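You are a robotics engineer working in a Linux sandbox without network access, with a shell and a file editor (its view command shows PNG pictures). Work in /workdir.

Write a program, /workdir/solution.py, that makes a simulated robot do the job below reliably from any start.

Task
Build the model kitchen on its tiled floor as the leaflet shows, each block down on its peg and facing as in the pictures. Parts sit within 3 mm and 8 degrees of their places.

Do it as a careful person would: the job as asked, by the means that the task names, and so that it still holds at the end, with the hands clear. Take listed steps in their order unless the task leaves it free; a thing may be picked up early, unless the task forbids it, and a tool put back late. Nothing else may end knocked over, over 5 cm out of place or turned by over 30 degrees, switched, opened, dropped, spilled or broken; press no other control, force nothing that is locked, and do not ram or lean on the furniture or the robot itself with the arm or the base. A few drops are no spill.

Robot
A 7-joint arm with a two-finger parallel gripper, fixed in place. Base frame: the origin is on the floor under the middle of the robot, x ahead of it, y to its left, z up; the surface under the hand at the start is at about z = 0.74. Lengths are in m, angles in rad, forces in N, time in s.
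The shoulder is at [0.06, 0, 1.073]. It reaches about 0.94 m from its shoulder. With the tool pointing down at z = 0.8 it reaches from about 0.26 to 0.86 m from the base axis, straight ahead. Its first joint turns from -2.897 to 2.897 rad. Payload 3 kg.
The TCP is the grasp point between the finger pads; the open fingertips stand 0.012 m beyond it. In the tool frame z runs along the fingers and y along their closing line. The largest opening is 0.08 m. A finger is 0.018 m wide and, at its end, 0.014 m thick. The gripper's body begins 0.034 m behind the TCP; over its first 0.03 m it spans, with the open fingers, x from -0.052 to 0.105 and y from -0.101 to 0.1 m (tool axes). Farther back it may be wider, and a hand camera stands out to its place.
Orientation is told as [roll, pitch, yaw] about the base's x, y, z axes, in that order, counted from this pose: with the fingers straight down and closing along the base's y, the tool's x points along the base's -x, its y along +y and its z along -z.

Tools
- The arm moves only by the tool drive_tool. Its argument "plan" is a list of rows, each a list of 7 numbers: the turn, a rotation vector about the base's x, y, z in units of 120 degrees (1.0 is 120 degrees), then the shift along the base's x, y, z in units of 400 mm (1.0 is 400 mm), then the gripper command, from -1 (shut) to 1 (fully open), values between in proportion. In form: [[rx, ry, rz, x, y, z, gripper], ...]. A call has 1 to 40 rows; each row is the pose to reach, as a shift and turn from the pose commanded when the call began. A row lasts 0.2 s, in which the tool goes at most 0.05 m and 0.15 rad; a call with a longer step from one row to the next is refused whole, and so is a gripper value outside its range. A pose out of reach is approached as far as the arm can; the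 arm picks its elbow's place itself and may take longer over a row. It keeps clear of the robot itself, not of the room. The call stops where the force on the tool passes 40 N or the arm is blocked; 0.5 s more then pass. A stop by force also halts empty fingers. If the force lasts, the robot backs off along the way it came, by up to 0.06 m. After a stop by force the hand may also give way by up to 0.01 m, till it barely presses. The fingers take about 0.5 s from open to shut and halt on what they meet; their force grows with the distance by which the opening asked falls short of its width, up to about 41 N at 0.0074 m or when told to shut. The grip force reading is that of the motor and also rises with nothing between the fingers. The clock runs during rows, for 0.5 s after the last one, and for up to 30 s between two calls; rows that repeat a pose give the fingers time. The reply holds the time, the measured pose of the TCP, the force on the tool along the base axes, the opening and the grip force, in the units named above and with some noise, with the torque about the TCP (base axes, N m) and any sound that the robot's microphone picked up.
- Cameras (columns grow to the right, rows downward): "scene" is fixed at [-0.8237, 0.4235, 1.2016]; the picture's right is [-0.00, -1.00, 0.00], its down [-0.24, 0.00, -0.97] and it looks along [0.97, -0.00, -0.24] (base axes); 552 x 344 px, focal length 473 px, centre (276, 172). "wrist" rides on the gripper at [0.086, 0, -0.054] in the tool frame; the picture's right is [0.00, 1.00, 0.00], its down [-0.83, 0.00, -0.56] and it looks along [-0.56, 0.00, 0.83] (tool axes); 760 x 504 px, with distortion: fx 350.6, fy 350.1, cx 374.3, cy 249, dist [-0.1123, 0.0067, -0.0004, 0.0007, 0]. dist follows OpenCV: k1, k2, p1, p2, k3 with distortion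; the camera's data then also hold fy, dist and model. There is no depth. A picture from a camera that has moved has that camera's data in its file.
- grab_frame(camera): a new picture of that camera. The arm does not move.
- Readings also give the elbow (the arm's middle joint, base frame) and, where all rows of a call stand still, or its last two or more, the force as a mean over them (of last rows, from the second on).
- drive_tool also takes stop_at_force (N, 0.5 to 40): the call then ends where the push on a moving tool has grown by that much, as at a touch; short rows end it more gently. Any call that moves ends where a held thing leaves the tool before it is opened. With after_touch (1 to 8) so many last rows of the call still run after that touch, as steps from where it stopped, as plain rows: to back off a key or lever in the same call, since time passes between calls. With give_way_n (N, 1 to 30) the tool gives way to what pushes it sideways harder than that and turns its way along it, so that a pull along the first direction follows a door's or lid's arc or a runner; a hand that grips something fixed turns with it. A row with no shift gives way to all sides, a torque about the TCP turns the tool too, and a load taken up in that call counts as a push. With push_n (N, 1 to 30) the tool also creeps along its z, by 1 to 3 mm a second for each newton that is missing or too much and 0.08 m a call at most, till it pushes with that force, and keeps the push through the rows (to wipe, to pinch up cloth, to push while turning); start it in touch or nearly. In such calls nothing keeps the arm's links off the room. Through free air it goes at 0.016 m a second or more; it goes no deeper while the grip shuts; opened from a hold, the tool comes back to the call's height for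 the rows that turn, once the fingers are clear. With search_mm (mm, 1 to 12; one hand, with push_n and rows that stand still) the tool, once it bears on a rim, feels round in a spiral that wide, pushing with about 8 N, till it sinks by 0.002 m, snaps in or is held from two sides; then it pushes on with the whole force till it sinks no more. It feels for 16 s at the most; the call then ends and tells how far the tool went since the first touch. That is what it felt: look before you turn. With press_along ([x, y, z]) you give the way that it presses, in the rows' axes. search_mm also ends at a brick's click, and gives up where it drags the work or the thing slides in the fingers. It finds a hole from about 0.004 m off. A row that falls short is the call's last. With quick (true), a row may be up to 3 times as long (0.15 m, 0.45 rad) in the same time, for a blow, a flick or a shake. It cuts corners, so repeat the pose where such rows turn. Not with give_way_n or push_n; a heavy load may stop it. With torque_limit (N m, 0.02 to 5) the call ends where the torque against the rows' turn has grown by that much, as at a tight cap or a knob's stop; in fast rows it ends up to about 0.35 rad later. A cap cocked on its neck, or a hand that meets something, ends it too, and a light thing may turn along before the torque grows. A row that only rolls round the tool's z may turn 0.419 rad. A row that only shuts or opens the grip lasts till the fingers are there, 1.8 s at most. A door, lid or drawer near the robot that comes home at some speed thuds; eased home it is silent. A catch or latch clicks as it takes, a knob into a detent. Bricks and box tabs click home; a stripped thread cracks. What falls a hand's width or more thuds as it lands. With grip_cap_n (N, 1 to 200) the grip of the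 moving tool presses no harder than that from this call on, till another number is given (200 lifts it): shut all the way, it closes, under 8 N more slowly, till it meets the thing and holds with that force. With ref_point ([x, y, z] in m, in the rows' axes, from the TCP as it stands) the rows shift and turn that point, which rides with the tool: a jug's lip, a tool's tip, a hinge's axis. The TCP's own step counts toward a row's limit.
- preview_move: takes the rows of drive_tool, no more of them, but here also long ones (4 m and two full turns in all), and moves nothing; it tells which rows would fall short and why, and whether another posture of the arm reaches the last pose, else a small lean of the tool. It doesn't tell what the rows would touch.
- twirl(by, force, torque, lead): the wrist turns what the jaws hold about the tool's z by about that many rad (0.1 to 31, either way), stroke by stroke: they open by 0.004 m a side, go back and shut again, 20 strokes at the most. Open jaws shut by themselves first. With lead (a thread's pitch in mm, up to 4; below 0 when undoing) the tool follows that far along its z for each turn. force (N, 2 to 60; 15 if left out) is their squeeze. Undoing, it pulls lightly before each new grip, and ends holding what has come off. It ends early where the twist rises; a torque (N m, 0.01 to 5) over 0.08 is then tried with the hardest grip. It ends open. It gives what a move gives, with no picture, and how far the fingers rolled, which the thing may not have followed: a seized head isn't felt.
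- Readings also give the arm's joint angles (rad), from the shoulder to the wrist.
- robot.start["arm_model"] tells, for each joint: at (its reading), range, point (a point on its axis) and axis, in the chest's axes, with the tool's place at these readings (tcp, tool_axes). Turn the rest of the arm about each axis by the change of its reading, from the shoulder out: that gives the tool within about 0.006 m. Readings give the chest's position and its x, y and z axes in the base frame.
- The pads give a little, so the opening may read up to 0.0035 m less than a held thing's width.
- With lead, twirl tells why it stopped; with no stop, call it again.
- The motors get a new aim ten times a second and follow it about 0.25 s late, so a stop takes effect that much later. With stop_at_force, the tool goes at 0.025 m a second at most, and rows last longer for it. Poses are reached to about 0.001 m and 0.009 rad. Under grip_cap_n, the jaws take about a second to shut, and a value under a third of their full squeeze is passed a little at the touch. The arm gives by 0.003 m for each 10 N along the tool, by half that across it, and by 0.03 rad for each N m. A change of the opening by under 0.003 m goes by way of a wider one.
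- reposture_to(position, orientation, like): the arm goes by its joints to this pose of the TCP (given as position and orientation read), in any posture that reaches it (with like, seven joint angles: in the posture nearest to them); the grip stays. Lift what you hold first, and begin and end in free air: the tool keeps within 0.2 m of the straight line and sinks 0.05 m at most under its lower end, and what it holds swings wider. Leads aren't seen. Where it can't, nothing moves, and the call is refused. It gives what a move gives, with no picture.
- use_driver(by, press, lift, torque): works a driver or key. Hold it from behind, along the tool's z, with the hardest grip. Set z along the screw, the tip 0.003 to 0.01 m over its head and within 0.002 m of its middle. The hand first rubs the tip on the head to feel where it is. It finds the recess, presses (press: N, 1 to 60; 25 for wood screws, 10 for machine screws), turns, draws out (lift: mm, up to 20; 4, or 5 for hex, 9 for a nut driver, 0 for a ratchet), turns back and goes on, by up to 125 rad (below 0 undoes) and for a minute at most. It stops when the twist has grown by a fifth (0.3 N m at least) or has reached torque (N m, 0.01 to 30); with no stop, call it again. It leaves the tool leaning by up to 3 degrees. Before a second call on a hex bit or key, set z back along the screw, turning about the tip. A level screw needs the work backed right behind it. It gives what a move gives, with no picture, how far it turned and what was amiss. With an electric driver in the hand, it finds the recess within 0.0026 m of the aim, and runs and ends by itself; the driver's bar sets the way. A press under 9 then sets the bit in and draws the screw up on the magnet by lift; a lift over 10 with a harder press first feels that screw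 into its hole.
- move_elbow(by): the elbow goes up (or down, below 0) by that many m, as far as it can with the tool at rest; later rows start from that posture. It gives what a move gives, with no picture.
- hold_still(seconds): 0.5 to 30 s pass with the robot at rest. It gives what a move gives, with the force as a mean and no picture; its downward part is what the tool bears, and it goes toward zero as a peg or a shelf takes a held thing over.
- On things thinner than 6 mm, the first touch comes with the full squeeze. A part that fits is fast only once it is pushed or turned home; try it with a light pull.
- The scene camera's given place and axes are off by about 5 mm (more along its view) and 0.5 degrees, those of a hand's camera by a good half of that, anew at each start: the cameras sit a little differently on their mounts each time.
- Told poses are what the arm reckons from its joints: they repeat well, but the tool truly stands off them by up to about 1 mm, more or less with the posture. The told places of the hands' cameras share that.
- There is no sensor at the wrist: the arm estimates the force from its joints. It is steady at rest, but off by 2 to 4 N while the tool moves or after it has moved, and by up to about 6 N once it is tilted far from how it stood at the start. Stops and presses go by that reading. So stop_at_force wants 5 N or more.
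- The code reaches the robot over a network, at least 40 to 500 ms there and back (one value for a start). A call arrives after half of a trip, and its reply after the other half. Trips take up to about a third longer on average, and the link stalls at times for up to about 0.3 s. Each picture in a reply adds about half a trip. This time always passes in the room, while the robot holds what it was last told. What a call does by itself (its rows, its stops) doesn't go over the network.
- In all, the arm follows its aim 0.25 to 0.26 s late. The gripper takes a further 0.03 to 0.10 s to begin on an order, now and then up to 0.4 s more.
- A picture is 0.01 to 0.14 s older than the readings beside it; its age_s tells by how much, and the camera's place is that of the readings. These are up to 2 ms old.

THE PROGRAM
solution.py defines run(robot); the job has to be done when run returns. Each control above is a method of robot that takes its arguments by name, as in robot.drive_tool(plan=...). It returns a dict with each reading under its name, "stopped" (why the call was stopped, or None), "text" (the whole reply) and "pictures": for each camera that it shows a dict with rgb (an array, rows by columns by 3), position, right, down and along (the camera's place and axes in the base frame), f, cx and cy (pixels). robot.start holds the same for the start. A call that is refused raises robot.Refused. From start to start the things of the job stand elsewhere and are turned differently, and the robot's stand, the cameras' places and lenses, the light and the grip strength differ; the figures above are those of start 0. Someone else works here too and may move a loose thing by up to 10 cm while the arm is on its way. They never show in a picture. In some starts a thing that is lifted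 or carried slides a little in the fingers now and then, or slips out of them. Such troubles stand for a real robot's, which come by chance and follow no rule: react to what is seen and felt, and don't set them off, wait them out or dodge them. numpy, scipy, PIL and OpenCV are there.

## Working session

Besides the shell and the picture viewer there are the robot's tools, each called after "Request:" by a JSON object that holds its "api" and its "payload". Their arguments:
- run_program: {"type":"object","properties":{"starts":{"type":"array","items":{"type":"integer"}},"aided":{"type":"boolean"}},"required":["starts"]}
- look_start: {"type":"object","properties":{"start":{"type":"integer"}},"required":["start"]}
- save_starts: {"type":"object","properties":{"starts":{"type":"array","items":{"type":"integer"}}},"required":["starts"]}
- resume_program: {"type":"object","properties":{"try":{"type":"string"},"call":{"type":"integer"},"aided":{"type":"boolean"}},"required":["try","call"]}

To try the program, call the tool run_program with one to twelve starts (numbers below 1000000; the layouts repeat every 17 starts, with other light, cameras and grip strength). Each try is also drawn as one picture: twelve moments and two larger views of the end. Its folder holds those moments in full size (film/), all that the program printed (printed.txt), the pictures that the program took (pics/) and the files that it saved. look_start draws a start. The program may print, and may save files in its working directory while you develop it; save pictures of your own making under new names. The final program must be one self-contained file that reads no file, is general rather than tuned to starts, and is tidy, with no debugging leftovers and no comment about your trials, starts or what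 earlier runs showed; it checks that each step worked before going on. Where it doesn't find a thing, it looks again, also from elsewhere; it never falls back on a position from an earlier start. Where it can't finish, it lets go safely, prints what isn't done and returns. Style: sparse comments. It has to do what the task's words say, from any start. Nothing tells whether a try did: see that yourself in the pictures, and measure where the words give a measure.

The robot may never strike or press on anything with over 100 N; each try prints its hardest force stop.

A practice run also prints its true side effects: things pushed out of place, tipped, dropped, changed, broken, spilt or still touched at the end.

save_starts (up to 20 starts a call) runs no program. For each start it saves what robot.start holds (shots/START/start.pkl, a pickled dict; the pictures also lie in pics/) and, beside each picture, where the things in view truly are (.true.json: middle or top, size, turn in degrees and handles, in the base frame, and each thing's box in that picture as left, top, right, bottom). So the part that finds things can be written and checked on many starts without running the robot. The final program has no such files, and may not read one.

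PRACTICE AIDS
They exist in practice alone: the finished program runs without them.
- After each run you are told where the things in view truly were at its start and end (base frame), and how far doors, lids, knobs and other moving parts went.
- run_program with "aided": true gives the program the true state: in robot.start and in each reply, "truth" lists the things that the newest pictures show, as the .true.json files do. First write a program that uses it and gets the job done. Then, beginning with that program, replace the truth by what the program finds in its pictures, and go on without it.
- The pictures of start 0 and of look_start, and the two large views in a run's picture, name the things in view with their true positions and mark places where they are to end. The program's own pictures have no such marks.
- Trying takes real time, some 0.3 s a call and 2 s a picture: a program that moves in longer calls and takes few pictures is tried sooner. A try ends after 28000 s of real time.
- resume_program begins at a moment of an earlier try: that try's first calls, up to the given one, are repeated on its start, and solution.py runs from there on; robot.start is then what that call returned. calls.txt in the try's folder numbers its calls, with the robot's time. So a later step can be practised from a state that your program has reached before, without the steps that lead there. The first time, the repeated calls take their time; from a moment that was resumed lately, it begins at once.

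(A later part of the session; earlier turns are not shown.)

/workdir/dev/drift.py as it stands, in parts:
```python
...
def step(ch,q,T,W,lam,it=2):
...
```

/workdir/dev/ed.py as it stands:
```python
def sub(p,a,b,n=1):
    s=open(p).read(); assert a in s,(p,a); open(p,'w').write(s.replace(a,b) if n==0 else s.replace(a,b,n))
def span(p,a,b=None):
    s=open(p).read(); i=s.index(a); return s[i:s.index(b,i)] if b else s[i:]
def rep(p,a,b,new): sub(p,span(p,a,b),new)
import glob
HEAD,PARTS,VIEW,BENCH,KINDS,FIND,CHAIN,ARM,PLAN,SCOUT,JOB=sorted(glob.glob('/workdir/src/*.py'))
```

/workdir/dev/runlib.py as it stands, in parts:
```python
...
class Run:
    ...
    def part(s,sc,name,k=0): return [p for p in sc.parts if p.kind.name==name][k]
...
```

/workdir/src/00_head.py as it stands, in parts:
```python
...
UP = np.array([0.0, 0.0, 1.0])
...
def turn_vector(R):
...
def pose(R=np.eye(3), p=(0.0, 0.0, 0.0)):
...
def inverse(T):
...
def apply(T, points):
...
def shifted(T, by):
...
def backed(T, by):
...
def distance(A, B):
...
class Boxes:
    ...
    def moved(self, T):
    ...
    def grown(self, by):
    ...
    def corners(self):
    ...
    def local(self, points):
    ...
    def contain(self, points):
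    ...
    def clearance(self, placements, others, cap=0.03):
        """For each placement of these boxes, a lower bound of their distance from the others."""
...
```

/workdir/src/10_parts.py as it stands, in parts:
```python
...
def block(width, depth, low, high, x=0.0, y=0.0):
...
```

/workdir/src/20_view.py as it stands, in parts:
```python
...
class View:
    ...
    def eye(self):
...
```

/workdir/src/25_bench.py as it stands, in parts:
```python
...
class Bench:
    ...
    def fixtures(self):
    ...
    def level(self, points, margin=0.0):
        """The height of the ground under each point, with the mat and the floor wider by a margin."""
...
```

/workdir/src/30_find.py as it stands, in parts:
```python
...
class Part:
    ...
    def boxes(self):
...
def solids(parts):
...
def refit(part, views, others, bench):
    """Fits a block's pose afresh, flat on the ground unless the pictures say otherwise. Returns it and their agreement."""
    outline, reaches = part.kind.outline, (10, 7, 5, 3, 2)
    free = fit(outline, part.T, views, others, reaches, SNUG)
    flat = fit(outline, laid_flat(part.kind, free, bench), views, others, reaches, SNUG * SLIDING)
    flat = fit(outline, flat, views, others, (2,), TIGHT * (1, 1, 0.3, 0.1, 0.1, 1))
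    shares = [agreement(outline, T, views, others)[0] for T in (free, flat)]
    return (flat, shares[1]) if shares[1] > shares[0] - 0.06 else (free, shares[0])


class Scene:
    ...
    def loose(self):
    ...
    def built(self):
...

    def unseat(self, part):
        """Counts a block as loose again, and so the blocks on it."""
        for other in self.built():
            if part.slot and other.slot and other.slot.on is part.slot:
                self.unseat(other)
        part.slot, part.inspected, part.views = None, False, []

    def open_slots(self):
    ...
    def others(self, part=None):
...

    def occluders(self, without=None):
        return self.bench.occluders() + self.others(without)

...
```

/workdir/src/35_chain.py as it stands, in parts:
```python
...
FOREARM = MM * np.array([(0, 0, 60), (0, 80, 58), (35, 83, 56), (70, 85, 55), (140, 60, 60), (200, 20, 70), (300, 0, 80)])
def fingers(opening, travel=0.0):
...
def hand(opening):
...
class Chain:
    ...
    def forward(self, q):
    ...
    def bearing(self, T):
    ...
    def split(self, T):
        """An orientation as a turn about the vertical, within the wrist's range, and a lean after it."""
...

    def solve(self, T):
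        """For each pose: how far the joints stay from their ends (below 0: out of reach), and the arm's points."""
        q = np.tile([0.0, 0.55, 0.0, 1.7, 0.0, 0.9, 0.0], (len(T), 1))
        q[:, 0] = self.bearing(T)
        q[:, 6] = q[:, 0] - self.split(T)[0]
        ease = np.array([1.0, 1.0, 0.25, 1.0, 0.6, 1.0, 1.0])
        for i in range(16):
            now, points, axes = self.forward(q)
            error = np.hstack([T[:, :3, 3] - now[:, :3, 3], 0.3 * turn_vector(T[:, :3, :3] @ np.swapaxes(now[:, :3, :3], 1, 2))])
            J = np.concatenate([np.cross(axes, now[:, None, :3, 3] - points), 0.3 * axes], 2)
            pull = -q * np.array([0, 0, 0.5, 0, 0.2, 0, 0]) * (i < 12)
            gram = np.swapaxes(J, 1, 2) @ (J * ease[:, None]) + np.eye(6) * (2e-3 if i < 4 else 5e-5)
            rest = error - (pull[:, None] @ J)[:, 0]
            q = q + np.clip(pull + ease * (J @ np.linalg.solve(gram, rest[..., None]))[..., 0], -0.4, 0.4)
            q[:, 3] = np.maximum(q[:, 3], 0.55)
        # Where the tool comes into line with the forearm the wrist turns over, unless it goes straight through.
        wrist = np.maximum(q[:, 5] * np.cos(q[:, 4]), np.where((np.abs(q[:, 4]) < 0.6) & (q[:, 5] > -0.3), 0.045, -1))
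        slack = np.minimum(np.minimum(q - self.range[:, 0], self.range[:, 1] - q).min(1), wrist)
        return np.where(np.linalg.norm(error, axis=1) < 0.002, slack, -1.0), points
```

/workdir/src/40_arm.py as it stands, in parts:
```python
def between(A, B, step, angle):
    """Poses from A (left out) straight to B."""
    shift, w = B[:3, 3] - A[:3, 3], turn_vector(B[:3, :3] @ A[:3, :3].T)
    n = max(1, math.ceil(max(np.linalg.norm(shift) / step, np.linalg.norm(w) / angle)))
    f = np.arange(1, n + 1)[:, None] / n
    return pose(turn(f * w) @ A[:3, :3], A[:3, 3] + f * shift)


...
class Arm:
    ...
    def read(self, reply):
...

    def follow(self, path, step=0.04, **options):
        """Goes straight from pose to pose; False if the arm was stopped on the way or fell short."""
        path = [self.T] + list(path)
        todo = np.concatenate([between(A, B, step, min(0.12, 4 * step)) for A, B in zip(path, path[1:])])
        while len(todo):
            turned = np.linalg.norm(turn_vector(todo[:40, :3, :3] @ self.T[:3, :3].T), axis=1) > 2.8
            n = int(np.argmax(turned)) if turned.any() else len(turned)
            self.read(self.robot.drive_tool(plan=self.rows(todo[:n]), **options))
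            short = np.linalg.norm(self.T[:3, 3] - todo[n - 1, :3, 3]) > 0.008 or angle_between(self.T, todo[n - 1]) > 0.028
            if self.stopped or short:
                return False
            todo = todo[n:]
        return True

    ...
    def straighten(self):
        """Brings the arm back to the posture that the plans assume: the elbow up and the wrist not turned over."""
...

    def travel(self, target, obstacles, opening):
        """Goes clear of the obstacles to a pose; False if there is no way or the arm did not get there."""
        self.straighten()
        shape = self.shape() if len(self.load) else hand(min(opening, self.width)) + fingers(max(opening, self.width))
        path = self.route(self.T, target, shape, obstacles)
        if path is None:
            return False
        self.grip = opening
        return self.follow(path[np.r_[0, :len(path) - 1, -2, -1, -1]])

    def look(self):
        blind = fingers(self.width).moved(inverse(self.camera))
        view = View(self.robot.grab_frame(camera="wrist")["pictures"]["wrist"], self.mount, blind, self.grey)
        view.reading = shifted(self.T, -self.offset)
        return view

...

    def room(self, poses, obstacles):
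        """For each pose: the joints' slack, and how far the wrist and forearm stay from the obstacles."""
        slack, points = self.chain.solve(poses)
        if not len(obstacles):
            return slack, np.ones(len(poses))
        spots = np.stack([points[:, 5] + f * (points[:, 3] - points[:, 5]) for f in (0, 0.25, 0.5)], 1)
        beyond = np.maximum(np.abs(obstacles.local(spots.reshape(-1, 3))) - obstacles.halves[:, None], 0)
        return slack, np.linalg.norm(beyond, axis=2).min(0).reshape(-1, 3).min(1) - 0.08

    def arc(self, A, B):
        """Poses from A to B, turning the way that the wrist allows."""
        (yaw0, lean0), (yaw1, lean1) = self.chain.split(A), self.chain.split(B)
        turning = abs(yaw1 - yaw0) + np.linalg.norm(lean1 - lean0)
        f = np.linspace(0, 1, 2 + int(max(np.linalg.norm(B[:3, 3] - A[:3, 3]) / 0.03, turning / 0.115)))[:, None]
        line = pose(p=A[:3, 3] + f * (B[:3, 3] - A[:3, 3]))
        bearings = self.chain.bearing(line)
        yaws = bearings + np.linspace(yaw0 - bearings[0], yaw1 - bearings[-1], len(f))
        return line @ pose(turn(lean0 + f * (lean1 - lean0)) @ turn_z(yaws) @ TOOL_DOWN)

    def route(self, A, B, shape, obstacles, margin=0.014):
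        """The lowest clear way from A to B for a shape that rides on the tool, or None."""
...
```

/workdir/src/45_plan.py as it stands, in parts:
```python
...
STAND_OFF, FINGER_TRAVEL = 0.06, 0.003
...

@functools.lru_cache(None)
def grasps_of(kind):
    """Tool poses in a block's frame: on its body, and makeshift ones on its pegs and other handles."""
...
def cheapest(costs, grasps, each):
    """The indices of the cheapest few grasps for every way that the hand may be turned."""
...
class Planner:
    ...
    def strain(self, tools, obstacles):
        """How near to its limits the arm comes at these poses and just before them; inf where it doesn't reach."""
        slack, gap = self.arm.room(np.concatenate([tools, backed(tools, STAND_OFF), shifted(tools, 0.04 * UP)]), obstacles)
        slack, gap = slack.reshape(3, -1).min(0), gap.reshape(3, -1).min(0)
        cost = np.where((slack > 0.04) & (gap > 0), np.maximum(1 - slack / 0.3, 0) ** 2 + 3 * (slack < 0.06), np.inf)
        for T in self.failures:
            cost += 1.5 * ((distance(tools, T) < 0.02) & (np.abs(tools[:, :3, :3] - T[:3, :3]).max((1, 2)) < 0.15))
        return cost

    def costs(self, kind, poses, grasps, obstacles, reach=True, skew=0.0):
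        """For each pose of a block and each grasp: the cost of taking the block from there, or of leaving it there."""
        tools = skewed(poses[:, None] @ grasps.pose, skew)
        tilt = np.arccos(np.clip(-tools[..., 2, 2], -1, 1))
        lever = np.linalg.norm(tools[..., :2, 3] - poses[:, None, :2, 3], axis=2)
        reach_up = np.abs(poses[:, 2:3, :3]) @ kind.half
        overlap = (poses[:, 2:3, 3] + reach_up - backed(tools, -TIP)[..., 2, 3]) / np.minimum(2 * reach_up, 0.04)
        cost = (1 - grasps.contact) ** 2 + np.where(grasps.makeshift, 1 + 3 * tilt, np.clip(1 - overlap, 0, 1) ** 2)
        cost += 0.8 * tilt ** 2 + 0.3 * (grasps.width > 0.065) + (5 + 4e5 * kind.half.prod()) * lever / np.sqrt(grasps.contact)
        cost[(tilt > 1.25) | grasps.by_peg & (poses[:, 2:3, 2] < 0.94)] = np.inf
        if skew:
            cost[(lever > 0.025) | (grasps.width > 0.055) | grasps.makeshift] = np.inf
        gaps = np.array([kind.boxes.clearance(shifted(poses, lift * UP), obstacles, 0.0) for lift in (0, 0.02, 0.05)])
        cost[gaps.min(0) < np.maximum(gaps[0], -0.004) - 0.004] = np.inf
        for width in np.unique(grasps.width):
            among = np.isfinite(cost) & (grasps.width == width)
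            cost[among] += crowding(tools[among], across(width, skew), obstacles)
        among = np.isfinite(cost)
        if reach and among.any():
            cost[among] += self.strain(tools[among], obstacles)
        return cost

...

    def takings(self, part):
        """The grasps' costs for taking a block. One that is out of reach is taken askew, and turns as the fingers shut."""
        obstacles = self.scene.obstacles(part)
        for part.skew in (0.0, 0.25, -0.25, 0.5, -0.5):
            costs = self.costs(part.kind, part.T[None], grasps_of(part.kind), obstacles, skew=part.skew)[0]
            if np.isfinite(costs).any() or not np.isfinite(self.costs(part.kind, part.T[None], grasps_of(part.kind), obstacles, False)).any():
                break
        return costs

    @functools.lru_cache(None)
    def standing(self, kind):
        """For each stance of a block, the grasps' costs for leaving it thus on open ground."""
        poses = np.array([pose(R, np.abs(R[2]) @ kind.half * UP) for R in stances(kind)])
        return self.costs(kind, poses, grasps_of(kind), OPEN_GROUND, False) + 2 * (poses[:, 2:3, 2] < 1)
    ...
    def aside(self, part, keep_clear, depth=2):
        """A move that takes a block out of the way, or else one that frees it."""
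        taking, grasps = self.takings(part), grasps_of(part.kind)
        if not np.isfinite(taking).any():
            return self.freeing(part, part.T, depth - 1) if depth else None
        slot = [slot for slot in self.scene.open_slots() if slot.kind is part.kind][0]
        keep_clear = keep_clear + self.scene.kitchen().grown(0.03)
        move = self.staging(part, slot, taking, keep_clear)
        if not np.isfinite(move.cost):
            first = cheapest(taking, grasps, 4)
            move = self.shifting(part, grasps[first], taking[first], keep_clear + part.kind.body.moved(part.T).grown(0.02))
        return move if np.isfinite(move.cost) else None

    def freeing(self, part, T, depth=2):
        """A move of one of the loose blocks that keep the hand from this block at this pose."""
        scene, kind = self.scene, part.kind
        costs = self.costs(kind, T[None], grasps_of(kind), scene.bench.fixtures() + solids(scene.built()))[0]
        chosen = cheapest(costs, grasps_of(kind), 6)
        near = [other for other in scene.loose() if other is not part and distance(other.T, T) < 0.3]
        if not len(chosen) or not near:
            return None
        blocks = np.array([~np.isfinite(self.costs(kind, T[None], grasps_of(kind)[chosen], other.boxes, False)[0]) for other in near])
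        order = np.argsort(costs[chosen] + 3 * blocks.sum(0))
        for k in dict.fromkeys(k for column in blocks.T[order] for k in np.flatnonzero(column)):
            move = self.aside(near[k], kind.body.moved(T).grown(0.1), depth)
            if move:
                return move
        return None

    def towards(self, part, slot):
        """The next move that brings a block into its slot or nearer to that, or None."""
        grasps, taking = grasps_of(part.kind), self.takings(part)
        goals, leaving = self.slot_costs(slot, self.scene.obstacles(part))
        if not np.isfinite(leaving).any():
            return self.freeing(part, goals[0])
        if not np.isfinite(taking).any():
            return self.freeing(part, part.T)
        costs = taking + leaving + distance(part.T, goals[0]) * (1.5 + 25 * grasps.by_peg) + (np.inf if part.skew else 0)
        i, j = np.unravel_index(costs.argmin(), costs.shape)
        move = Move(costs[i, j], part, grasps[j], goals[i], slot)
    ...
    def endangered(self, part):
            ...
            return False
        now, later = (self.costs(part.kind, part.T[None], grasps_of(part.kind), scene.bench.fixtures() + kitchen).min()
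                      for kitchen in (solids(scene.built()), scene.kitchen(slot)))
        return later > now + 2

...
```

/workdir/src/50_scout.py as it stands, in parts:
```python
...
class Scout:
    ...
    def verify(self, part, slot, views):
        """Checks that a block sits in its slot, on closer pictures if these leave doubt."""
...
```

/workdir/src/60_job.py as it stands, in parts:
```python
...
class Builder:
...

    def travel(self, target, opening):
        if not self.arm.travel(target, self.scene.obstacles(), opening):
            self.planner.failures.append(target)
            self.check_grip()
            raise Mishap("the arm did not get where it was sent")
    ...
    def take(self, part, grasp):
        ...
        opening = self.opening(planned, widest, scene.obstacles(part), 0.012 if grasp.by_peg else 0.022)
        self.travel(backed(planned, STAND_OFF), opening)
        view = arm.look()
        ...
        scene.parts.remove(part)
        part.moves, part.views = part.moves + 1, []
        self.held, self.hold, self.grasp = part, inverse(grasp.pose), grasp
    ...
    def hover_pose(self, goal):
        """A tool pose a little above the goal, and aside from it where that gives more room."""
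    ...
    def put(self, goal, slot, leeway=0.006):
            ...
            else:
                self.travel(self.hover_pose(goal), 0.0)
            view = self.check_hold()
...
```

```bash
cd /workdir; cat src/50_scout.py; cat dev/logger.py
```

```text
# ---------------------------------------------------------------- looking

WHOLE_BENCH = (-0.72, -0.24), (0.78, 0.42)
SURVEY = (((0.08, 0.02, 0.3), (0.3, 0.08), 1.3), ((0.22, 0.14, 0.35), (0.24, 0.18), 0), ((0.44, 0.14, 0.35), (0.45, 0.18), 0),
          ((0.6, 0.0, 0.33), (0.42, 0.06), -1.2), ((0.44, -0.17, 0.33), (0.46, 0.0), 0), ((0.22, -0.19, 0.33), (0.24, -0.02), 0))
FACES = list(itertools.product(range(3), (-1, 1)))


class Scout:
    """Takes the pictures that keep the scene up to date. `amiss` lists the spots that want a new look."""

    def __init__(self, arm, scene):
        self.arm, self.scene, self.amiss, self.surveys = arm, scene, [], 0

    def keep_high(self, level):
        """Keeps the hand above the tallest block, wherever that may stand."""
        arm = self.arm
        self.scene.unknown = Boxes(pose(p=(0, 0, level)), (2, 2, 0.15))
        lowest = apply(arm.T, hand(arm.grip).corners())[:, 2].min()
        if lowest < level + 0.17:
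            arm.follow([shifted(arm.T, (level + 0.17 - lowest) * UP)])
        arm.grip = WIDEST

    def look_from_any(self, poses):
        """A picture from the first of these poses that the arm can get to, or None."""
        arm, obstacles = self.arm, self.scene.obstacles()
        slack, gap = arm.room(poses, obstacles)
        for T in poses[(slack > 0.1) & (gap > 0) & (hand(WIDEST).clearance(poses, obstacles) > 0.018)][:8]:
            if arm.travel(T, obstacles, WIDEST):
                return arm.look()
        return None

    def look_from(self, frame, eye, target, bearing):
        """A picture from as near to the wanted place as the arm can get."""
        arm, eye, target = self.arm, apply(frame, eye), apply(frame, target)
        pull, swing, rise = grid(np.arange(-0.06, 0.25, 0.02), np.arange(-1.2, 1.3, 0.3), (0, 0.025, 0.05)).reshape(-1, 3).T
        eyes = eye + pull[:, None] * unit((arm.chain.shoulder - eye) * (1, 1, 0)) + rise[:, None] * UP
        poses = arm.aimed(eyes, target, heading(frame) + bearing + swing)
        return self.look_from_any(poses[np.argsort(np.abs(pull) + 0.06 * np.abs(swing) + rise)]) or arm.look()

    def find_bench(self):
        arm, scene = self.arm, self.scene
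        level, bearing = BENCH_HEIGHT - TABLE_LEVEL, arm.chain.bearing(arm.T)
        self.keep_high(level + MAT_LEVEL)
        for swing in (0, -0.5, 0.5, -1.0, 1.0, -1.5, 1.5):
            frame = pose(turn_z(np.clip(bearing + swing, -1.7, 1.7)), (*arm.chain.shoulder[:2], level))
            floor, clarity = find_floor(self.look_from(frame, (0.40, 0, 0.42), (0.49, 0, 0), 0), level)
            if clarity > 0.15:
                break
        else:
            raise Unfinished("the tiled floor was not found")
        facing = floor @ pose(turn_z(math.pi * (floor[:3, 1] @ (floor[:3, 3] - arm.chain.shoulder) < 0)))
        views = [self.look_from(facing, eye, (0, 0, 0), bearing) for eye, bearing in
                 (((0.17, 0, 0.27), math.pi), ((-0.17, 0, 0.27), 0), ((0, -0.05, 0.28), math.pi / 2), ((0, -0.16, 0.24), math.pi / 2))]
        floor, mount = calibrate(views, floor)
        arm.adopt(views, mount, floor_grey(views, floor))
        scene.bench = bench = Bench(views, floor, arm.chain.shoulder)
        views.append(self.look_from(bench.frame, (0, 0.0, 0.3), (0, 0.29, 0.08), math.pi / 2))
        bench.find_leaflet(views[3:])
        views += self.survey()
        bench.find_surroundings(views)
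        self.update(views, *WHOLE_BENCH)
        if scene.missing():
            self.update(self.survey(), *WHOLE_BENCH)

    def survey(self):
        """Pictures of the whole bench, from other places each time."""
        frame = self.scene.bench.frame
        shift = 0.05 * min(self.surveys, 1) * np.array([math.cos(2.4 * self.surveys), math.sin(2.4 * self.surveys), 0])
        self.surveys += 1
        self.keep_high(frame[2, 3])
        views = [self.look_from(frame, shift + (0, 0.08, 0.33), (0, 0.13, 0), math.pi / 2)]
        for side, (eye, target, swing) in itertools.product((-1, 1), SURVEY):
            views.append(self.look_from(frame, shift + np.multiply(eye, (side, 1, 1)), (side * target[0], target[1], 0), math.pi / 2 - side * swing))
        return views

    def recover(self):
        """Looks round the spot where something is amiss, and over the whole bench if a block stays missing."""
        frame, spot = self.scene.bench.frame, self.amiss[-1]
        x, y, _ = apply(inverse(frame), spot)
        self.keep_high(frame[2, 3])
        views = [self.look_from(frame, (x + dx, min(y + dy, 0.16), 0.3), (x, y, 0), math.pi / 2 + swing)
                 for dx, dy, swing in ((-0.16, 0, -1.0), (-0.06, -0.14, 0), (0.06, -0.14, 0), (0.16, 0, 1.0), (0, 0.07, 0))]
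        self.amiss = [other for other in self.amiss if np.linalg.norm(other - spot) > 0.1]
        self.update(views, np.maximum((x - 0.24, y - 0.24), WHOLE_BENCH[0]), np.minimum((x + 0.24, y + 0.24), WHOLE_BENCH[1]))
        if self.scene.missing() and not self.amiss:
            self.update(self.survey(), *WHOLE_BENCH)

    def update(self, views, low, high):
        """Drops the blocks that are no longer where they were, and searches a part of the bench for the missing ones."""
        scene, bench = self.scene, self.scene.bench
        scene.parts = [part for part in scene.parts if not self.absent(part, views)]
        kinds = [kind for kind in scene.missing() if kind not in SMALL]
        found = Search(bench, views, low, high).find(kinds, scene.parts) if kinds else []
        scene.parts += found
        for part in found:
            near = nearest_views(views, part.centre, 8)
            part.T = refit(part, near[:6], scene.occluders(part), bench)[0]
            orient(part, near, scene.occluders(part), close=False)
            part.views = near[1::-1]
        for kind in SMALL:
            if kind in scene.missing():
                spots = leftovers(bench, views, scene.parts, low, high, 0.012)
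                fits = [find_small(kind, spot, bench, views, scene.parts) for spot in spots[:4]]
                scene.parts += [part for rating, part in sorted(fits, key=lambda pair: -pair[0])[:1] if rating > 0.95]
        scene.unknown = Boxes()

    def absent(self, part, views, held=Boxes()):
        outline, others = part.kind.outline, self.scene.occluders(part) + held
        views = nearest_views(views, part.centre, 3)
        share, amount = agreement(outline, fit(outline, part.T, views, others, (5, 3, 2), 1.5 * TIGHT), views, others)
        return amount > 0.15 * outline.size * len(views) and share < (0.2 if part.slot else 0.3)

    def lose(self, part, why):
        self.scene.parts.remove(part)
        self.amiss.append(part.centre)
        raise Mishap(f"the {part.kind.name} {why}")

    def watch(self, view, spot, held=Boxes()):
        """Checks that the loose blocks round a spot are still where they were."""
        for part in self.scene.loose():
            if np.linalg.norm(part.centre - spot) < 0.16 and self.absent(part, [view], held):
                self.lose(part, "is no longer where it was")

    def track(self, part, view):
        """Refines a block's pose on a close picture."""
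        outline, others, bench = part.kind.outline, self.scene.occluders(part), self.scene.bench
        if len(outline.visible(view, part.T, others)[0]) < 0.1 * outline.size:
            return
        T, share = refit(part, [view], others, bench)
        unmoved = agreement(outline, fit(outline, part.T, [view], others, (5, 3, 2), TIGHT), [view], others)[0]
        if max(share, unmoved) < 0.4:
            self.lose(part, "is not where it was")
        if share > unmoved + 0.1:
            part.T, part.views = T, []
        part.views = part.views[-2:] + [view]
        part.T = refit(part, part.views, others, bench)[0]

    def close_look(self, part, views):
        """A close picture of the faces that may be the block's front and have not been seen well, or None."""
        arm, kind, others = self.arm, part.kind, self.scene.occluders(part)
        normals = np.array([sign * part.T[:3, axis] for axis, sign in FACES])
        points = np.array([apply(part.T, face_points(kind.half, axis, sign, (-0.7, 0, 0.7))) for axis, sign in FACES])

        def quality(eye):
            sight = eye - points.mean(1)
            shown = 1 - others.hide(eye, points.reshape(-1, 3)).reshape(6, -1).mean(1)
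            facing = np.clip(((unit(sight) * normals).sum(1) - 0.22) / 0.45, 0, 1) ** (1 if len(views) < 2 else 3)
            return facing * shown ** 2 / np.maximum(np.linalg.norm(sight, axis=1), 0.15)

        fronts = np.array([-(part.T @ Q)[:3, 1] for Q in [np.eye(4)] + part.rivals])
        wanted = np.where((normals @ fronts.T > 0.9).any(1), 1.0, 0.25) / (1 + 0.6 * sum(quality(view.eye) for view in views))
        away, elevation, azimuth = grid((0.15, 0.19, 0.24, 0.3), np.radians((26, 36, 48, 62)), np.arange(16) * math.pi / 8).reshape(-1, 3).T
        eyes = part.centre - away[:, None] * np.column_stack([np.cos(elevation) * np.cos(azimuth), np.cos(elevation) * np.sin(azimuth), -np.sin(elevation)])
        poses = arm.aimed(eyes, part.centre, azimuth)
        gains = np.array([quality(eye) @ wanted for eye in eyes]) * (1 - 0.04 * np.abs(arm.chain.split(poses)[0] - arm.chain.split(arm.T)[0]))
        for view in views:
            gains *= np.minimum(np.linalg.norm(eyes - view.eye, axis=1) / 0.1, 1)
        return self.look_from_any(poses[np.argsort(-gains)][:(gains > 0).sum()])

    def inspect(self, part):
        """Takes close pictures of a block until it is plain how it lies, or no further picture helps."""
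        scene, views = self.scene, []
        part.inspections += 1
        while len(views) < 6:
            view = self.close_look(part, views)
            if view is None:
                break
            views.append(view)
            others = scene.occluders(part)
            if part.kind not in SMALL or len(views) > 3:
                self.track(part, view)
                orient(part, [view], others, close=True)
            elif len(views) == 3:
                part.T, share = refind_small(part, scene.bench, views, [other for other in scene.parts if other is not part])
                if share < 0.35:
                    self.lose(part, "is not where it was")
                part.ways, part.views = Part(part.kind, part.T).ways, list(views)
                orient(part, views, others, close=True)
            else:
                continue
            if not part.rivals:
                break
        part.inspected = True

    def locate(self, slot, view, hiding):
        """A slot's pose as one picture shows it, by the kitchen round it and by the block below."""
        scene, floor = self.scene, self.scene.bench.floor
        others = hiding + solids(scene.loose())
        outline = Outline(FLOOR + solids(scene.built()).moved(inverse(floor)), 0.003, TILE_LINES)
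        outline = outline.near(slot.T[:3, 3] - slot.kind.half * UP, 0.13)
        seen = fit(outline, floor, [view], others, (7, 5, 3, 2), np.repeat([0.0015, 0.005], 3))
        share, amount = agreement(outline, seen, [view], others)
        if share < 0.25 and amount > 60:
            self.amiss.append(floor[:3, 3])
            raise Mishap("the kitchen is not where it was")
        if slot.on is None:
            return seen @ slot.T
        others += solids(part for part in scene.built() if part.slot is not slot.on)
        below = fit(slot.on.kind.outline, seen @ slot.on.T, [view], others, (3, 2, 2), np.array([3e-4, 3e-4, 1e-4, 1e-3, 1e-3, 0.01]))
        return below @ inverse(slot.on.T) @ slot.T

    def aligned(self, slot, view):
        """The picture with its camera's place corrected, so that it shows the slot just where the scene has it."""
        return view.within(self.locate(slot, view, Boxes()) @ inverse(self.scene.place(slot)))

    def misfit(self, part, views):
        """A block's pose on or round its peg, how well the pictures bear that out, and how far its edges are off."""
        kind, others = part.kind, self.scene.occluders(part)
        in_sight = agreement(kind.marked, part.T, views, others)[1] + 1

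        def rated(T, play):
            T = fit(kind.marked, T, views, others, (8, 5, 3, 2), play)
            share, amount = agreement(kind.marked, T, views, others)
            return share * min(1.0, 1.1 * amount / in_sight), T

        share, T = rated(part.T, np.repeat([0.001, 0.02], 3))
        if share < 0.7:
            lean = min(0.2, 0.003 / kind.half[:2].min())
            steps = np.random.default_rng(0).normal((0, 0, 0.003, 0, 0, 0), (0.003, 0.003, 0.0015, lean, lean, 0.1), (80, 6))
            other = max((rated(twisted(part.T, step, part.centre), SNUG) for step in steps), key=lambda pair: pair[0])
            share, T = other if other[0] > share + 0.1 else (share, T)
        seen = kind.marked.points[np.concatenate([kind.marked.visible(view, T, others)[0] for view in views])]
        return T, share, np.linalg.norm(apply(T, seen) - apply(part.T, seen), axis=1).max(initial=0)

    def verify(self, part, slot, views):
        """Checks that a block sits in its slot, on closer pictures if these leave doubt."""
        scene, views = self.scene, [self.aligned(slot, view) for view in views]
        part.T = min(scene.place(slot) @ part.kind.likenesses, key=lambda T: angle_between(T, part.T))
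        for looks in range(3):
            T, share, off = self.misfit(part, views)
            view = self.close_look(part, views) if looks < 2 and (share < 0.55 or off > 0.0028) else None
            if view is None:
                break
            views = views[:3 if looks else 1] + [self.aligned(slot, view)]
        if share > 0.35 and off < 0.0035:
            part.slot = slot
            return
        scene.unseat(part)
        if share <= 0.35:
            self.lose(part, "has left its place")
        part.T = T
        raise Mishap(f"the {part.kind.name} does not sit right")

    def check_kitchen(self):
        """Looks over the finished kitchen; True if the uppermost blocks, and so all, are still in their places."""
        scene = self.scene
        self.keep_high(scene.bench.frame[2, 3])
        views = [self.look_from(scene.bench.floor, (x, -0.13, 0.27), (0.2 * x, 0.02, 0.05), math.pi / 2 + 4 * x) for x in (0, -0.13, 0.13)]
        scene.unknown = Boxes()
        for part in scene.built():
            if not scene.others(part).contain(apply(part.T, (part.kind.half + 0.007)[None] * UP))[0]:
                self.verify(part, part.slot, views)
        return True


import pickle, time, traceback
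class Logged:
    def __init__(self, robot):
        self._r, self._n, self._f, self.pics = robot, 0, open('log.txt', 'w', buffering=1), 0
        self.start, self.Refused, self.t = robot.start, robot.Refused, 0
    def note(self, *a): print('#', *a, file=self._f)
    def __getattr__(self, name):
        def call(**k):
            r = getattr(self._r, name)(**k); self._n += 1; self.t = r.get('t', self.t)
            o = {a: b for a, b in k.items() if a not in ('plan', 'camera')}
            if name == 'grab_frame': self.pics += 1; print(' ', self._n, 'pic', self.pics, file=self._f)
            elif 'position' in r:
                print(' ', self._n, f"t={r['t']:.0f} cpu={time.process_time():.0f} n={len(k.get('plan', ()))}", o or '', r['position'], 'w', r['width'], 'F', r['contact_force'], 'q', *[f'{q:.1f}' for q in r['joint angles']], str(r['stopped'] or '')[:75], str(r.get('sound') or r.get('sounds') or ''), file=self._f)
            return r
        return call
def _fmt(x, B):
    if isinstance(x, Part): return f'<{x.kind.name} {_fmt(x.T, B)} riv{len(x.rivals)}>'
    if isinstance(x, (Slot,)): return 'slot'
    if isinstance(x, Move): return f'Move({x.cost:.1f} {_fmt(x.part, B)} -> {_fmt(x.goal, B)} {"SLOT" if x.slot else "aside"})'
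    if isinstance(x, np.record): return f'grasp(w{x.width*1000:.0f} c{x.contact:.2f}{" P" if x.by_peg else " H" if x.makeshift else ""} at{np.round(x.pose[:3,3]*1000)} z{np.round(x.pose[:3,2],2)} x{np.round(x.pose[:3,0],1)})'
    if isinstance(x, np.ndarray) and x.shape == (4, 4):
        L = inverse(B.scene.bench.floor) @ x if B.scene.bench else x
        return f'({L[0,3]*1000:.1f},{L[1,3]*1000:.1f},{L[2,3]*1000:.1f} y{math.degrees(heading(L)):.1f} t{math.degrees(math.acos(np.clip(L[2,2],-1,1))):.1f})'
    if isinstance(x, tuple): return ' '.join(_fmt(y, B) for y in x)
    if isinstance(x, (float, np.floating)): return f'{x:.4f}'
    if isinstance(x, (View, list, Boxes)): return ''
    return str(x)
_run, _Builder = run, Builder
def run(robot):
    global Builder
    R = Logged(robot); B = _Builder(R); Builder = lambda robot: B; states = []
    if 'RESUME' in globals(): RESUME(B)
    def trace(obj, name, before=False, extra=None, only=None):
        f = getattr(obj, name)
        def g(*a, **k):
            if before: R.note(name, _fmt(a, B))
            try: r = f(*a, **k)
            except (Mishap, Unfinished) as e:
                if not getattr(e, 'told', 0): R.note('!!', name, e); e.told = 1
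                raise
            if not before and (not only or only(r)): R.note(name, _fmt(a, B), '=>', _fmt(r, B), extra(*a) if extra else '')
            return r
        setattr(obj, name, g)
    def state():
        return dict(call=R._n, pic=R.pics, T=B.arm.T, width=B.arm.width, hold=B.hold, held=B.held and B.held.kind.name, floor=B.scene.bench and B.scene.bench.floor,
                    parts=[(p.kind.name, p.T, p.slot and B.scene.slots.index(p.slot), p.ways, p.inspected) for p in B.scene.parts])
    look = B.arm.look
    def look2():
        v = look(); states.append(state()); v.number = R.pics
        d = (v.told @ inverse(B.arm.camera))[:3, 3] - B.arm.T[:3, 3]
        if B.scene.bench and np.abs(d).max() > 0.0005: R.note('creep', np.round(d * 1000, 1))
        return v
    B.arm.look = look2
    def holdinfo(*a):
        D = B.hold @ B.grasp.pose
        return f'share {B.share:.2f} d {np.round((B.hold[:3,3]-inverse(B.grasp.pose)[:3,3])*1000,1)} rot {np.round(np.degrees(turn_vector(D[:3,:3])),1)}'
    for n in ('take', 'put', 'set_down'): trace(B, n, True)
    for n in ('inspect', 'recover', 'check_kitchen'): trace(B.scout, n, True)
    trace(B, 'check_hold', extra=holdinfo); trace(B, 'lower', extra=lambda goal, *a: _fmt(B.arm.T @ B.hold, B)); trace(B, 'travel', only=lambda r: 0)
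    trace(B.scout, 'update', extra=lambda *a: 'missing ' + str([k.name for k in B.scene.missing()]) + '\n# ' + '\n# '.join(_fmt(p, B) for p in B.scene.loose()))
    trace(B.scout, 'track', only=lambda r: 0); trace(B.scout, 'locate', only=lambda r: 0); trace(B.scout, 'misfit'); trace(B.scout, 'verify', only=lambda r: 0); trace(B.arm, 'go_by_joints'); trace(B.scout, 'watch', only=lambda r: 0); trace(B.arm, 'route', only=lambda r: r is None)
    G = globals()
    for n in ('refit', 'find_small', 'refind_small'):
        def w(f=G[n], n=n):
            def g(*a, **k):
                r = f(*a, **k)
                if not len(B.scene.unknown) or n == 'find_small': R.note('   ', n, _fmt(r, B))
                return r
            return g
        G[n] = w()
    o = G['orient']
    def o2(part, views, others, close):
        o(part, views, others, close)
        if close: R.note('    orient', part.kind.name, np.round(sorted([-x for x, Q in part.ways])[:5], 1))
    G['orient'] = o2
    ag = G['agreement']; last = [None]
    def ag2(*a, **k):
        last[0] = ag(*a, **k); return last[0]
    G['agreement'] = ag2
    trace(B.scout, 'absent', extra=lambda p, *a: f'{last[0][0]:.2f} {last[0][1]/len(p.kind.outline.points):.2f}', only=lambda r: r or last[0][0] < .45 and last[0][1] > 30)
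    loc = B.scout.locate
    def loc2(*a):
        r = loc(*a)
        if last[0][0] < .55: R.note('    locate share', np.round(last[0], 2))
        return r
    B.scout.locate = loc2
    seen = collections.Counter(); back = B.back_off
    def back2():
        import sys
        key = str(sys.exc_info()[1]); seen[key] += 1
        if seen[key] > 4 or R.t > 3500: raise Unfinished('DEV abort')
        back()
    B.back_off = back2
    try: _run(R)
    except Exception:
        R.note(traceback.format_exc()); print(traceback.format_exc()[-900:])
    finally:
        print(f't={R.t:.0f} cpu={time.process_time():.0f} pics={R.pics} open={len(B.scene.open_slots())}')
        b = B.scene.bench
        pickle.dump(dict(states=states, mount=B.arm.mount, camera=B.arm.camera, grey=B.arm.grey, offset=B.arm.offset,
                         bench=b and {k: (v.poses, v.halves) if isinstance(v, Boxes) else v for k, v in vars(b).items()}), open('log.pkl', 'wb'))
```

```bash
cd /workdir; cat > /tmp/e1.py <<'EOF'
exec(open('dev/ed.py').read())
rep(CHAIN,"    def solve(self, T):",None,'''    def step(self, q, T, ease=1.0, pull=0.0, damping=5e-5):
        """The joints after the least move towards the poses, and how far off they were."""
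        now, points, axes = self.forward(q)
        error = np.hstack([T[:, :3, 3] - now[:, :3, 3], 0.3 * turn_vector(T[:, :3, :3] @ np.swapaxes(now[:, :3, :3], 1, 2))])
        J = np.concatenate([np.cross(axes, now[:, None, :3, 3] - points), 0.3 * axes], 2)
        ease, pull = np.ones(7) * ease, -q * pull
        gram = np.swapaxes(J, 1, 2) @ (J * ease[:, None]) + damping * np.eye(6)
        rest = error - (pull[:, None] @ J)[:, 0]
        move = pull + ease * (J @ np.linalg.solve(gram, rest[..., None]))[..., 0]
        return q + np.clip(move, -0.4, 0.4), np.linalg.norm(error, axis=1)

    def solve(self, T):
        """For each pose, with the elbow up: how far the joints stay from their ends (below 0: out of reach), and the joints."""
        q = np.tile([0.0, 0.55, 0.0, 1.7, 0.0, 0.9, 0.0], (len(T), 1))
        q[:, 0] = self.bearing(T)
        q[:, 6] = q[:, 0] - self.split(T)[0]
        ease, pull = np.array([(1, 1, 0.25, 1, 0.6, 1, 1), (0, 0, 0.5, 0, 0.2, 0, 0)])
        for i in range(16):
            q, error = self.step(q, T, ease, pull * (i < 12), 2e-3 if i < 4 else 5e-5)
            q[:, 3] = np.maximum(q[:, 3], 0.55)
        # Where the tool comes into line with the forearm the wrist turns over, unless it goes straight through.
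        wrist = np.maximum(q[:, 5] * np.cos(q[:, 4]), np.where((np.abs(q[:, 4]) < 0.6) & (q[:, 5] > -0.3), 0.045, -1))
        slack = np.minimum(np.minimum(q - self.range[:, 0], self.range[:, 1] - q).min(1), wrist)
        return np.where(error < 0.002, slack, -1.0), q

    def trace(self, joints, poses):
        """The joints at the start and at each pose of a way, along which the arm lets its elbow drift."""
        found = [joints[None]]
        for T in poses[:, None]:
            found.append(self.step(self.step(found[-1], T)[0], T)[0])
        return np.concatenate(found)

    def forearm_gap(self, q, obstacles):
        _, points, axes = self.forward(q)
        gap = np.ones(len(q))
        for back, aside, radius in FOREARM:
            spots = obstacles.local(points[:, 5] - back * axes[:, 4] + aside * axes[:, 5])
            beyond = np.linalg.norm(np.maximum(np.abs(spots) - obstacles.halves[:, None], 0), axis=2)
            gap = np.minimum(gap, beyond.min(0, initial=1) - radius)
        return gap
''')
sub(ARM,"n = max(1, math.ceil(max(np.linalg.norm(shift) / step, np.linalg.norm(w) / angle)))","n = max(1, math.ceil(max(np.linalg.norm(shift) / step, np.linalg.norm(w) / angle) - 0.1))")
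sub(ARM,'''    def follow(self, path, step=0.04, **options):
        """Goes straight from pose to pose; False if the arm was stopped on the way or fell short."""
        path = [self.T] + list(path)
        todo = np.concatenate([between(A, B, step, min(0.12, 4 * step)) for A, B in zip(path, path[1:])])
''','''    def steps(self, path, step=0.04):
        path = [self.T] + list(path)
        return np.concatenate([between(A, B, step, min(0.12, 4 * step)) for A, B in zip(path, path[1:])])

    def follow(self, path, step=0.04, **options):
        """Goes straight from pose to pose; False if the arm was stopped on the way or fell short."""
        todo = self.steps(path, step)
''')
rep(ARM,"    def travel(self, target, obstacles, opening):","    def look(self):",'''    def travel(self, target, obstacles, opening, onward=None):
        """Goes clear of the obstacles to a pose, ready to go on to another; False if the arm did not get there."""
        self.straighten()
        shape = self.shape() if len(self.load) else hand(min(opening, self.width)) + fingers(max(opening, self.width))
        path = self.route(self.T, target, shape, obstacles)
        if path is None:
            return False
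        self.grip = opening
        todo = self.steps(path[np.r_[0, :len(path) - 1, -2, -1, -1]])
        beyond = between(target, target if onward is None else onward, 0.04, 0.12)
        for _ in range(4):
            gaps = self.chain.forearm_gap(self.chain.trace(self.joints, np.concatenate([todo, beyond])), obstacles)
            clear = gaps[1:] > min(0.006, gaps[0] - 0.002)
            if clear.all():
                return self.follow(todo)
            safe = int(np.clip(clear.argmin() - 4, 0, len(todo) - 1))
            if safe and not self.follow(todo[:safe]):
                break
            todo = todo[safe:]
            self.read(self.robot.move_elbow(by=0.3))
        return False

''')
rep(ARM,"    def room(self, poses, obstacles):","    def arc(self",'''    def room(self, poses, obstacles):
        """For each pose: the joints' slack, and how much more room the forearm has than it needs."""
        slack, q = self.chain.solve(poses)
        return slack, self.chain.forearm_gap(q, obstacles) - 0.012

''')
sub(JOB,'''    def travel(self, target, opening):
        if not self.arm.travel(target, self.scene.obstacles(), opening):
            self.planner.failures.append(target)
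''','''    def travel(self, target, opening, onward):
        if not self.arm.travel(target, self.scene.obstacles(), opening, onward):
            self.planner.failures.append(onward)
''')
sub(JOB,"self.travel(backed(planned, STAND_OFF), opening)","self.travel(backed(planned, STAND_OFF), opening, planned)")
sub(JOB,"self.travel(self.hover_pose(goal), 0.0)","self.travel(self.hover_pose(goal), 0.0, goal @ inverse(self.hold))")
sub(JOB,"part.moves, part.views = part.moves + 1, []","part.moves, part.views, part.slot = part.moves + 1, [], None")

sub(PLAN,"""        cost = np.where((slack > 0.04) & (gap > 0), np.maximum(1 - slack / 0.3, 0) ** 2 + 3 * (slack < 0.06), np.inf)
""","""        cost = np.maximum(1 - slack / 0.3, 0) ** 2 + 3 * (slack < 0.06) + 2 * np.maximum(1 - gap / 0.03, 0) ** 2
        cost[(slack < 0.04) | (gap < 0)] = np.inf
""")
sub(PLAN,"""            cost[(lever > 0.025) | (grasps.width > 0.055) | grasps.makeshift] = np.inf
""","""            cost[(lever > 0.025) | (grasps.width > 0.055) | grasps.makeshift] = np.inf
            among = np.isfinite(cost)
            swung = shifted(tools @ inverse(grasps.pose), 0.004 * UP)[among]
            cost[among] += np.where(kind.boxes.clearance(swung, obstacles, 0.0) < -0.002, np.inf, 0)
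""")
rep(PLAN,"    def takings(self, part):","    @functools.lru_cache(None)\n    def standing",'''    def takings(self, part):
        """The grasps' costs for taking a block. One that is out of reach is taken askew, and turns as the fingers shut."""
        costs = functools.partial(self.costs, part.kind, part.T[None], grasps_of(part.kind))
        obstacles, fixed = self.scene.obstacles(part), self.scene.fixed(part)
        for part.skew in (0.0, 0.25, -0.25, 0.5, -0.5):
            found = costs(obstacles, skew=part.skew)[0]
            if np.isfinite(found).any() or np.isfinite(costs(fixed, skew=part.skew)).any():
                break
        else:
            part.skew = 0.0
        return found

''')
sub(PLAN,"return self.freeing(part, part.T, depth - 1) if depth else None","return self.freeing(part, part.T, part.skew, depth - 1) if depth else None")
sub(PLAN,"slot = [slot for slot in self.scene.open_slots() if slot.kind is part.kind][0]\n        keep_clear","slot = part.slot or [slot for slot in self.scene.open_slots() if slot.kind is part.kind][0]\n        keep_clear")
rep(PLAN,"    def freeing(self, part, T, depth=2):","    def towards(",'''    def freeing(self, part, T, skew=0.0, depth=2):
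        """A move of one of the loose blocks that keep the hand from this block at this pose."""
        scene, kind, grasps = self.scene, part.kind, grasps_of(part.kind)
        costs = self.costs(kind, T[None], grasps, scene.fixed(part), skew=skew)[0]
        chosen = cheapest(costs, grasps, 6)
        near = [other for other in scene.loose() if other is not part and distance(other.T, T) < 0.45]
        if not len(chosen) or not near:
            return None
        blocks = np.array([np.isinf(self.costs(kind, T[None], grasps[chosen], other.boxes, skew=skew)[0]) for other in near])
        order = np.argsort(costs[chosen] + 3 * blocks.sum(0))
        for k in dict.fromkeys(k for column in blocks.T[order] for k in np.flatnonzero(column)):
            move = self.aside(near[k], kind.body.moved(T).grown(0.1), depth)
            if move:
                return move
        return None

    def unbuilding(self, part):
        """A move that takes a block off the kitchen again, because it alone keeps the hand from this one."""
        scene = self.scene
        for other in sorted(scene.uppermost(), key=lambda other: distance(other.T, part.T)):
            if np.isfinite(self.costs(part.kind, part.T[None], grasps_of(part.kind), scene.fixed(other))).any():
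                move = self.aside(other, part.boxes.grown(0.1), 0)
                if move:
                    self.safe.clear()
                    return move
        return None

''')
sub(PLAN,"            return self.freeing(part, part.T)\n","            return self.freeing(part, part.T, part.skew) or self.unbuilding(part)\n")
sub(PLAN,'''        now, later = (self.costs(part.kind, part.T[None], grasps_of(part.kind), scene.bench.fixtures() + kitchen).min()
                      for kitchen in (solids(scene.built()), scene.kitchen(slot)))
''','''        now, later = (self.costs(part.kind, part.T[None], grasps_of(part.kind), obstacles).min()
                      for obstacles in (scene.fixed(), scene.bench.fixtures() + scene.kitchen(slot)))
''')
sub(FIND,'''    def unseat(self, part):''','''    def uppermost(self):
        """The built blocks on which no other one lies."""
        return [part for part in self.built()
                if not self.others(part).contain(apply(part.T, (part.kind.half + 0.007)[None] * UP))[0]]

    def unseat(self, part):''')
sub(FIND,'''    def occluders(self, without=None):''','''    def fixed(self, without=None):
        return self.bench.fixtures() + solids(part for part in self.built() if part is not without)

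    def occluders(self, without=None):''')
sub(SCOUT,'''        for part in scene.built():
            if not scene.others(part).contain(apply(part.T, (part.kind.half + 0.007)[None] * UP))[0]:
                self.verify(part, part.slot, views)
''','''        for part in scene.uppermost():
            self.verify(part, part.slot, views)
''')
sub(FIND,'''    return (flat, shares[1]) if shares[1] > shares[0] - 0.06 else (free, shares[0])''','''    corners = part.kind.body.moved(flat).corners()
    sunk = (bench.level(corners, -0.003) - corners[:, 2]).max() > 0.005
    return (flat, shares[1]) if shares[1] > shares[0] - 0.06 and not sunk else (free, shares[0])''')
EOF
python3 /tmp/e1.py && echo ok; cat dev/plan.py; cat dev/all.sh; cat dev/build.sh; cat /tmp/plan.out | tail
```

```text
ok
exec(open('dev/det.py').read().split("if __name__")[0])
def scene_of(s):
    if not os.path.exists(f'/tmp/sc{s}.pkl'):
        sc,arm=scene_of0(s)
        pickle.dump(({k:(v.poses,v.halves) if isinstance(v,Boxes) else v for k,v in vars(sc.bench).items()},[(p.kind.name,p.T) for p in sc.parts]),open(f'/tmp/sc{s}.pkl','wb'))
    b,parts=pickle.load(open(f'/tmp/sc{s}.pkl','rb')); sc=Scene(); sc.bench=Bench.__new__(Bench)
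    for k,v in b.items(): setattr(sc.bench,k,Boxes(*v) if isinstance(v,tuple) else v)
    sc.parts=[Part(KINDS[n],T) for n,T in parts]
    class R: start=pickle.load(open(f'/workdir/shots/{s%17}/start.pkl','rb'))
    return sc,Arm(R)
def scene_of0(s):
    b,V=bench_of(s); sc=Scene(); sc.bench=b
    sc.parts=[Part(KINDS[n],T) for n,T in pickle.load(open(f'/tmp/ori{s}.pkl','rb'))]
    class R: start=pickle.load(open(f'/workdir/shots/{s%17}/start.pkl','rb'))
    for p in sc.parts:
        if p.kind is CUPBOARD:
            p.T=pose(turn_z(heading(p.T)),p.centre) if p.T[2,2]<.9 else p.T
        p.T=refit(p,nearest_views(V,p.centre,5),sc.occluders(p),b)[0]
    return sc,Arm(R)
def desc(sc,m):
    t0=m.part.T@m.grasp.pose; t1=m.goal@m.grasp.pose; f=apply(inverse(sc.bench.floor),m.goal[:3,3])*1000
    return f"{m.part.kind.name[:3]}{'' if m.slot else '>(%d,%d)'%tuple(f[:2])}{'P' if m.grasp.by_peg else 'H' if m.grasp.makeshift else ''}{'SKEW' if m.part.skew else ''}:{m.cost:.1f}/{math.degrees(math.acos(min(1,-t0[2,2]))):.0f}/{math.degrees(math.acos(min(1,-t1[2,2]))):.0f}"
if __name__=='__main__':
  for s in map(int,sys.argv[1:]):
    sc,arm=scene_of(s); P=Planner(arm,sc); t0=time.time(); o=[]; safe=set()
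    for it in range(36):
        if not sc.open_slots(): break
        slot=sc.open_slots()[0]; m=None
        m=P.rescue()
        if m: o.append('!')
        if not m:
            for p in sorted([p for p in sc.loose() if p.kind is slot.kind],key=lambda p:distance(p.T,sc.place(slot))-p.moves):
                m=P.towards(p,slot)
                if m: break
        if not m:
            g=grasps_of(p.kind); o.append(f'STUCK {slot.kind.name} r={np.linalg.norm((p.centre-arm.chain.shoulder)[:2]):.3f} {p.T[2]} {P.costs(p.kind,p.T[None],g,sc.obstacles(p),False).min()} {P.takings(p).min()}'); break
        o.append(desc(sc,m)) if (not m.slot or m.cost>3) else None
        G=m.grasp.pose; obs=sc.obstacles(m.part)
        m.part.T=skewed(m.part.T@G,m.part.skew)@inverse(G); a=backed(m.part.T@G,STAND_OFF)
        if arm.route(arm.T,a,hand(m.grasp.width+.006),sc.obstacles()) is None: o.append('NOROUTE1')
        if arm.route(shifted(m.part.T@G,.03*UP),shifted(m.goal@G,.018*UP),hand(m.grasp.width)+m.part.kind.boxes.moved(inverse(G)),obs) is None: o.append('NOROUTE2')
        arm.T=backed(m.goal@G,STAND_OFF)
        m.part.T,m.part.slot=(m.goal if m.slot else laid_flat(m.part.kind,m.goal,sc.bench)),m.slot; m.part.moves+=1
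    print(s,f'{time.time()-t0:.0f}s',' '.join(o),flush=True)
#!/bin/bash
cd /workdir; (python3 $1 17 19 21 23 25 27 29 31 33 > /tmp/o1 2>&1 &  python3 $1 18 20 22 24 26 28 30 32 >/tmp/o2 2>&1; wait); sort -s -n -k1,1 /tmp/o1 /tmp/o2
#!/bin/bash
cd /workdir; cat src/*.py $1 > solution.py; python3 -m py_compile solution.py
```

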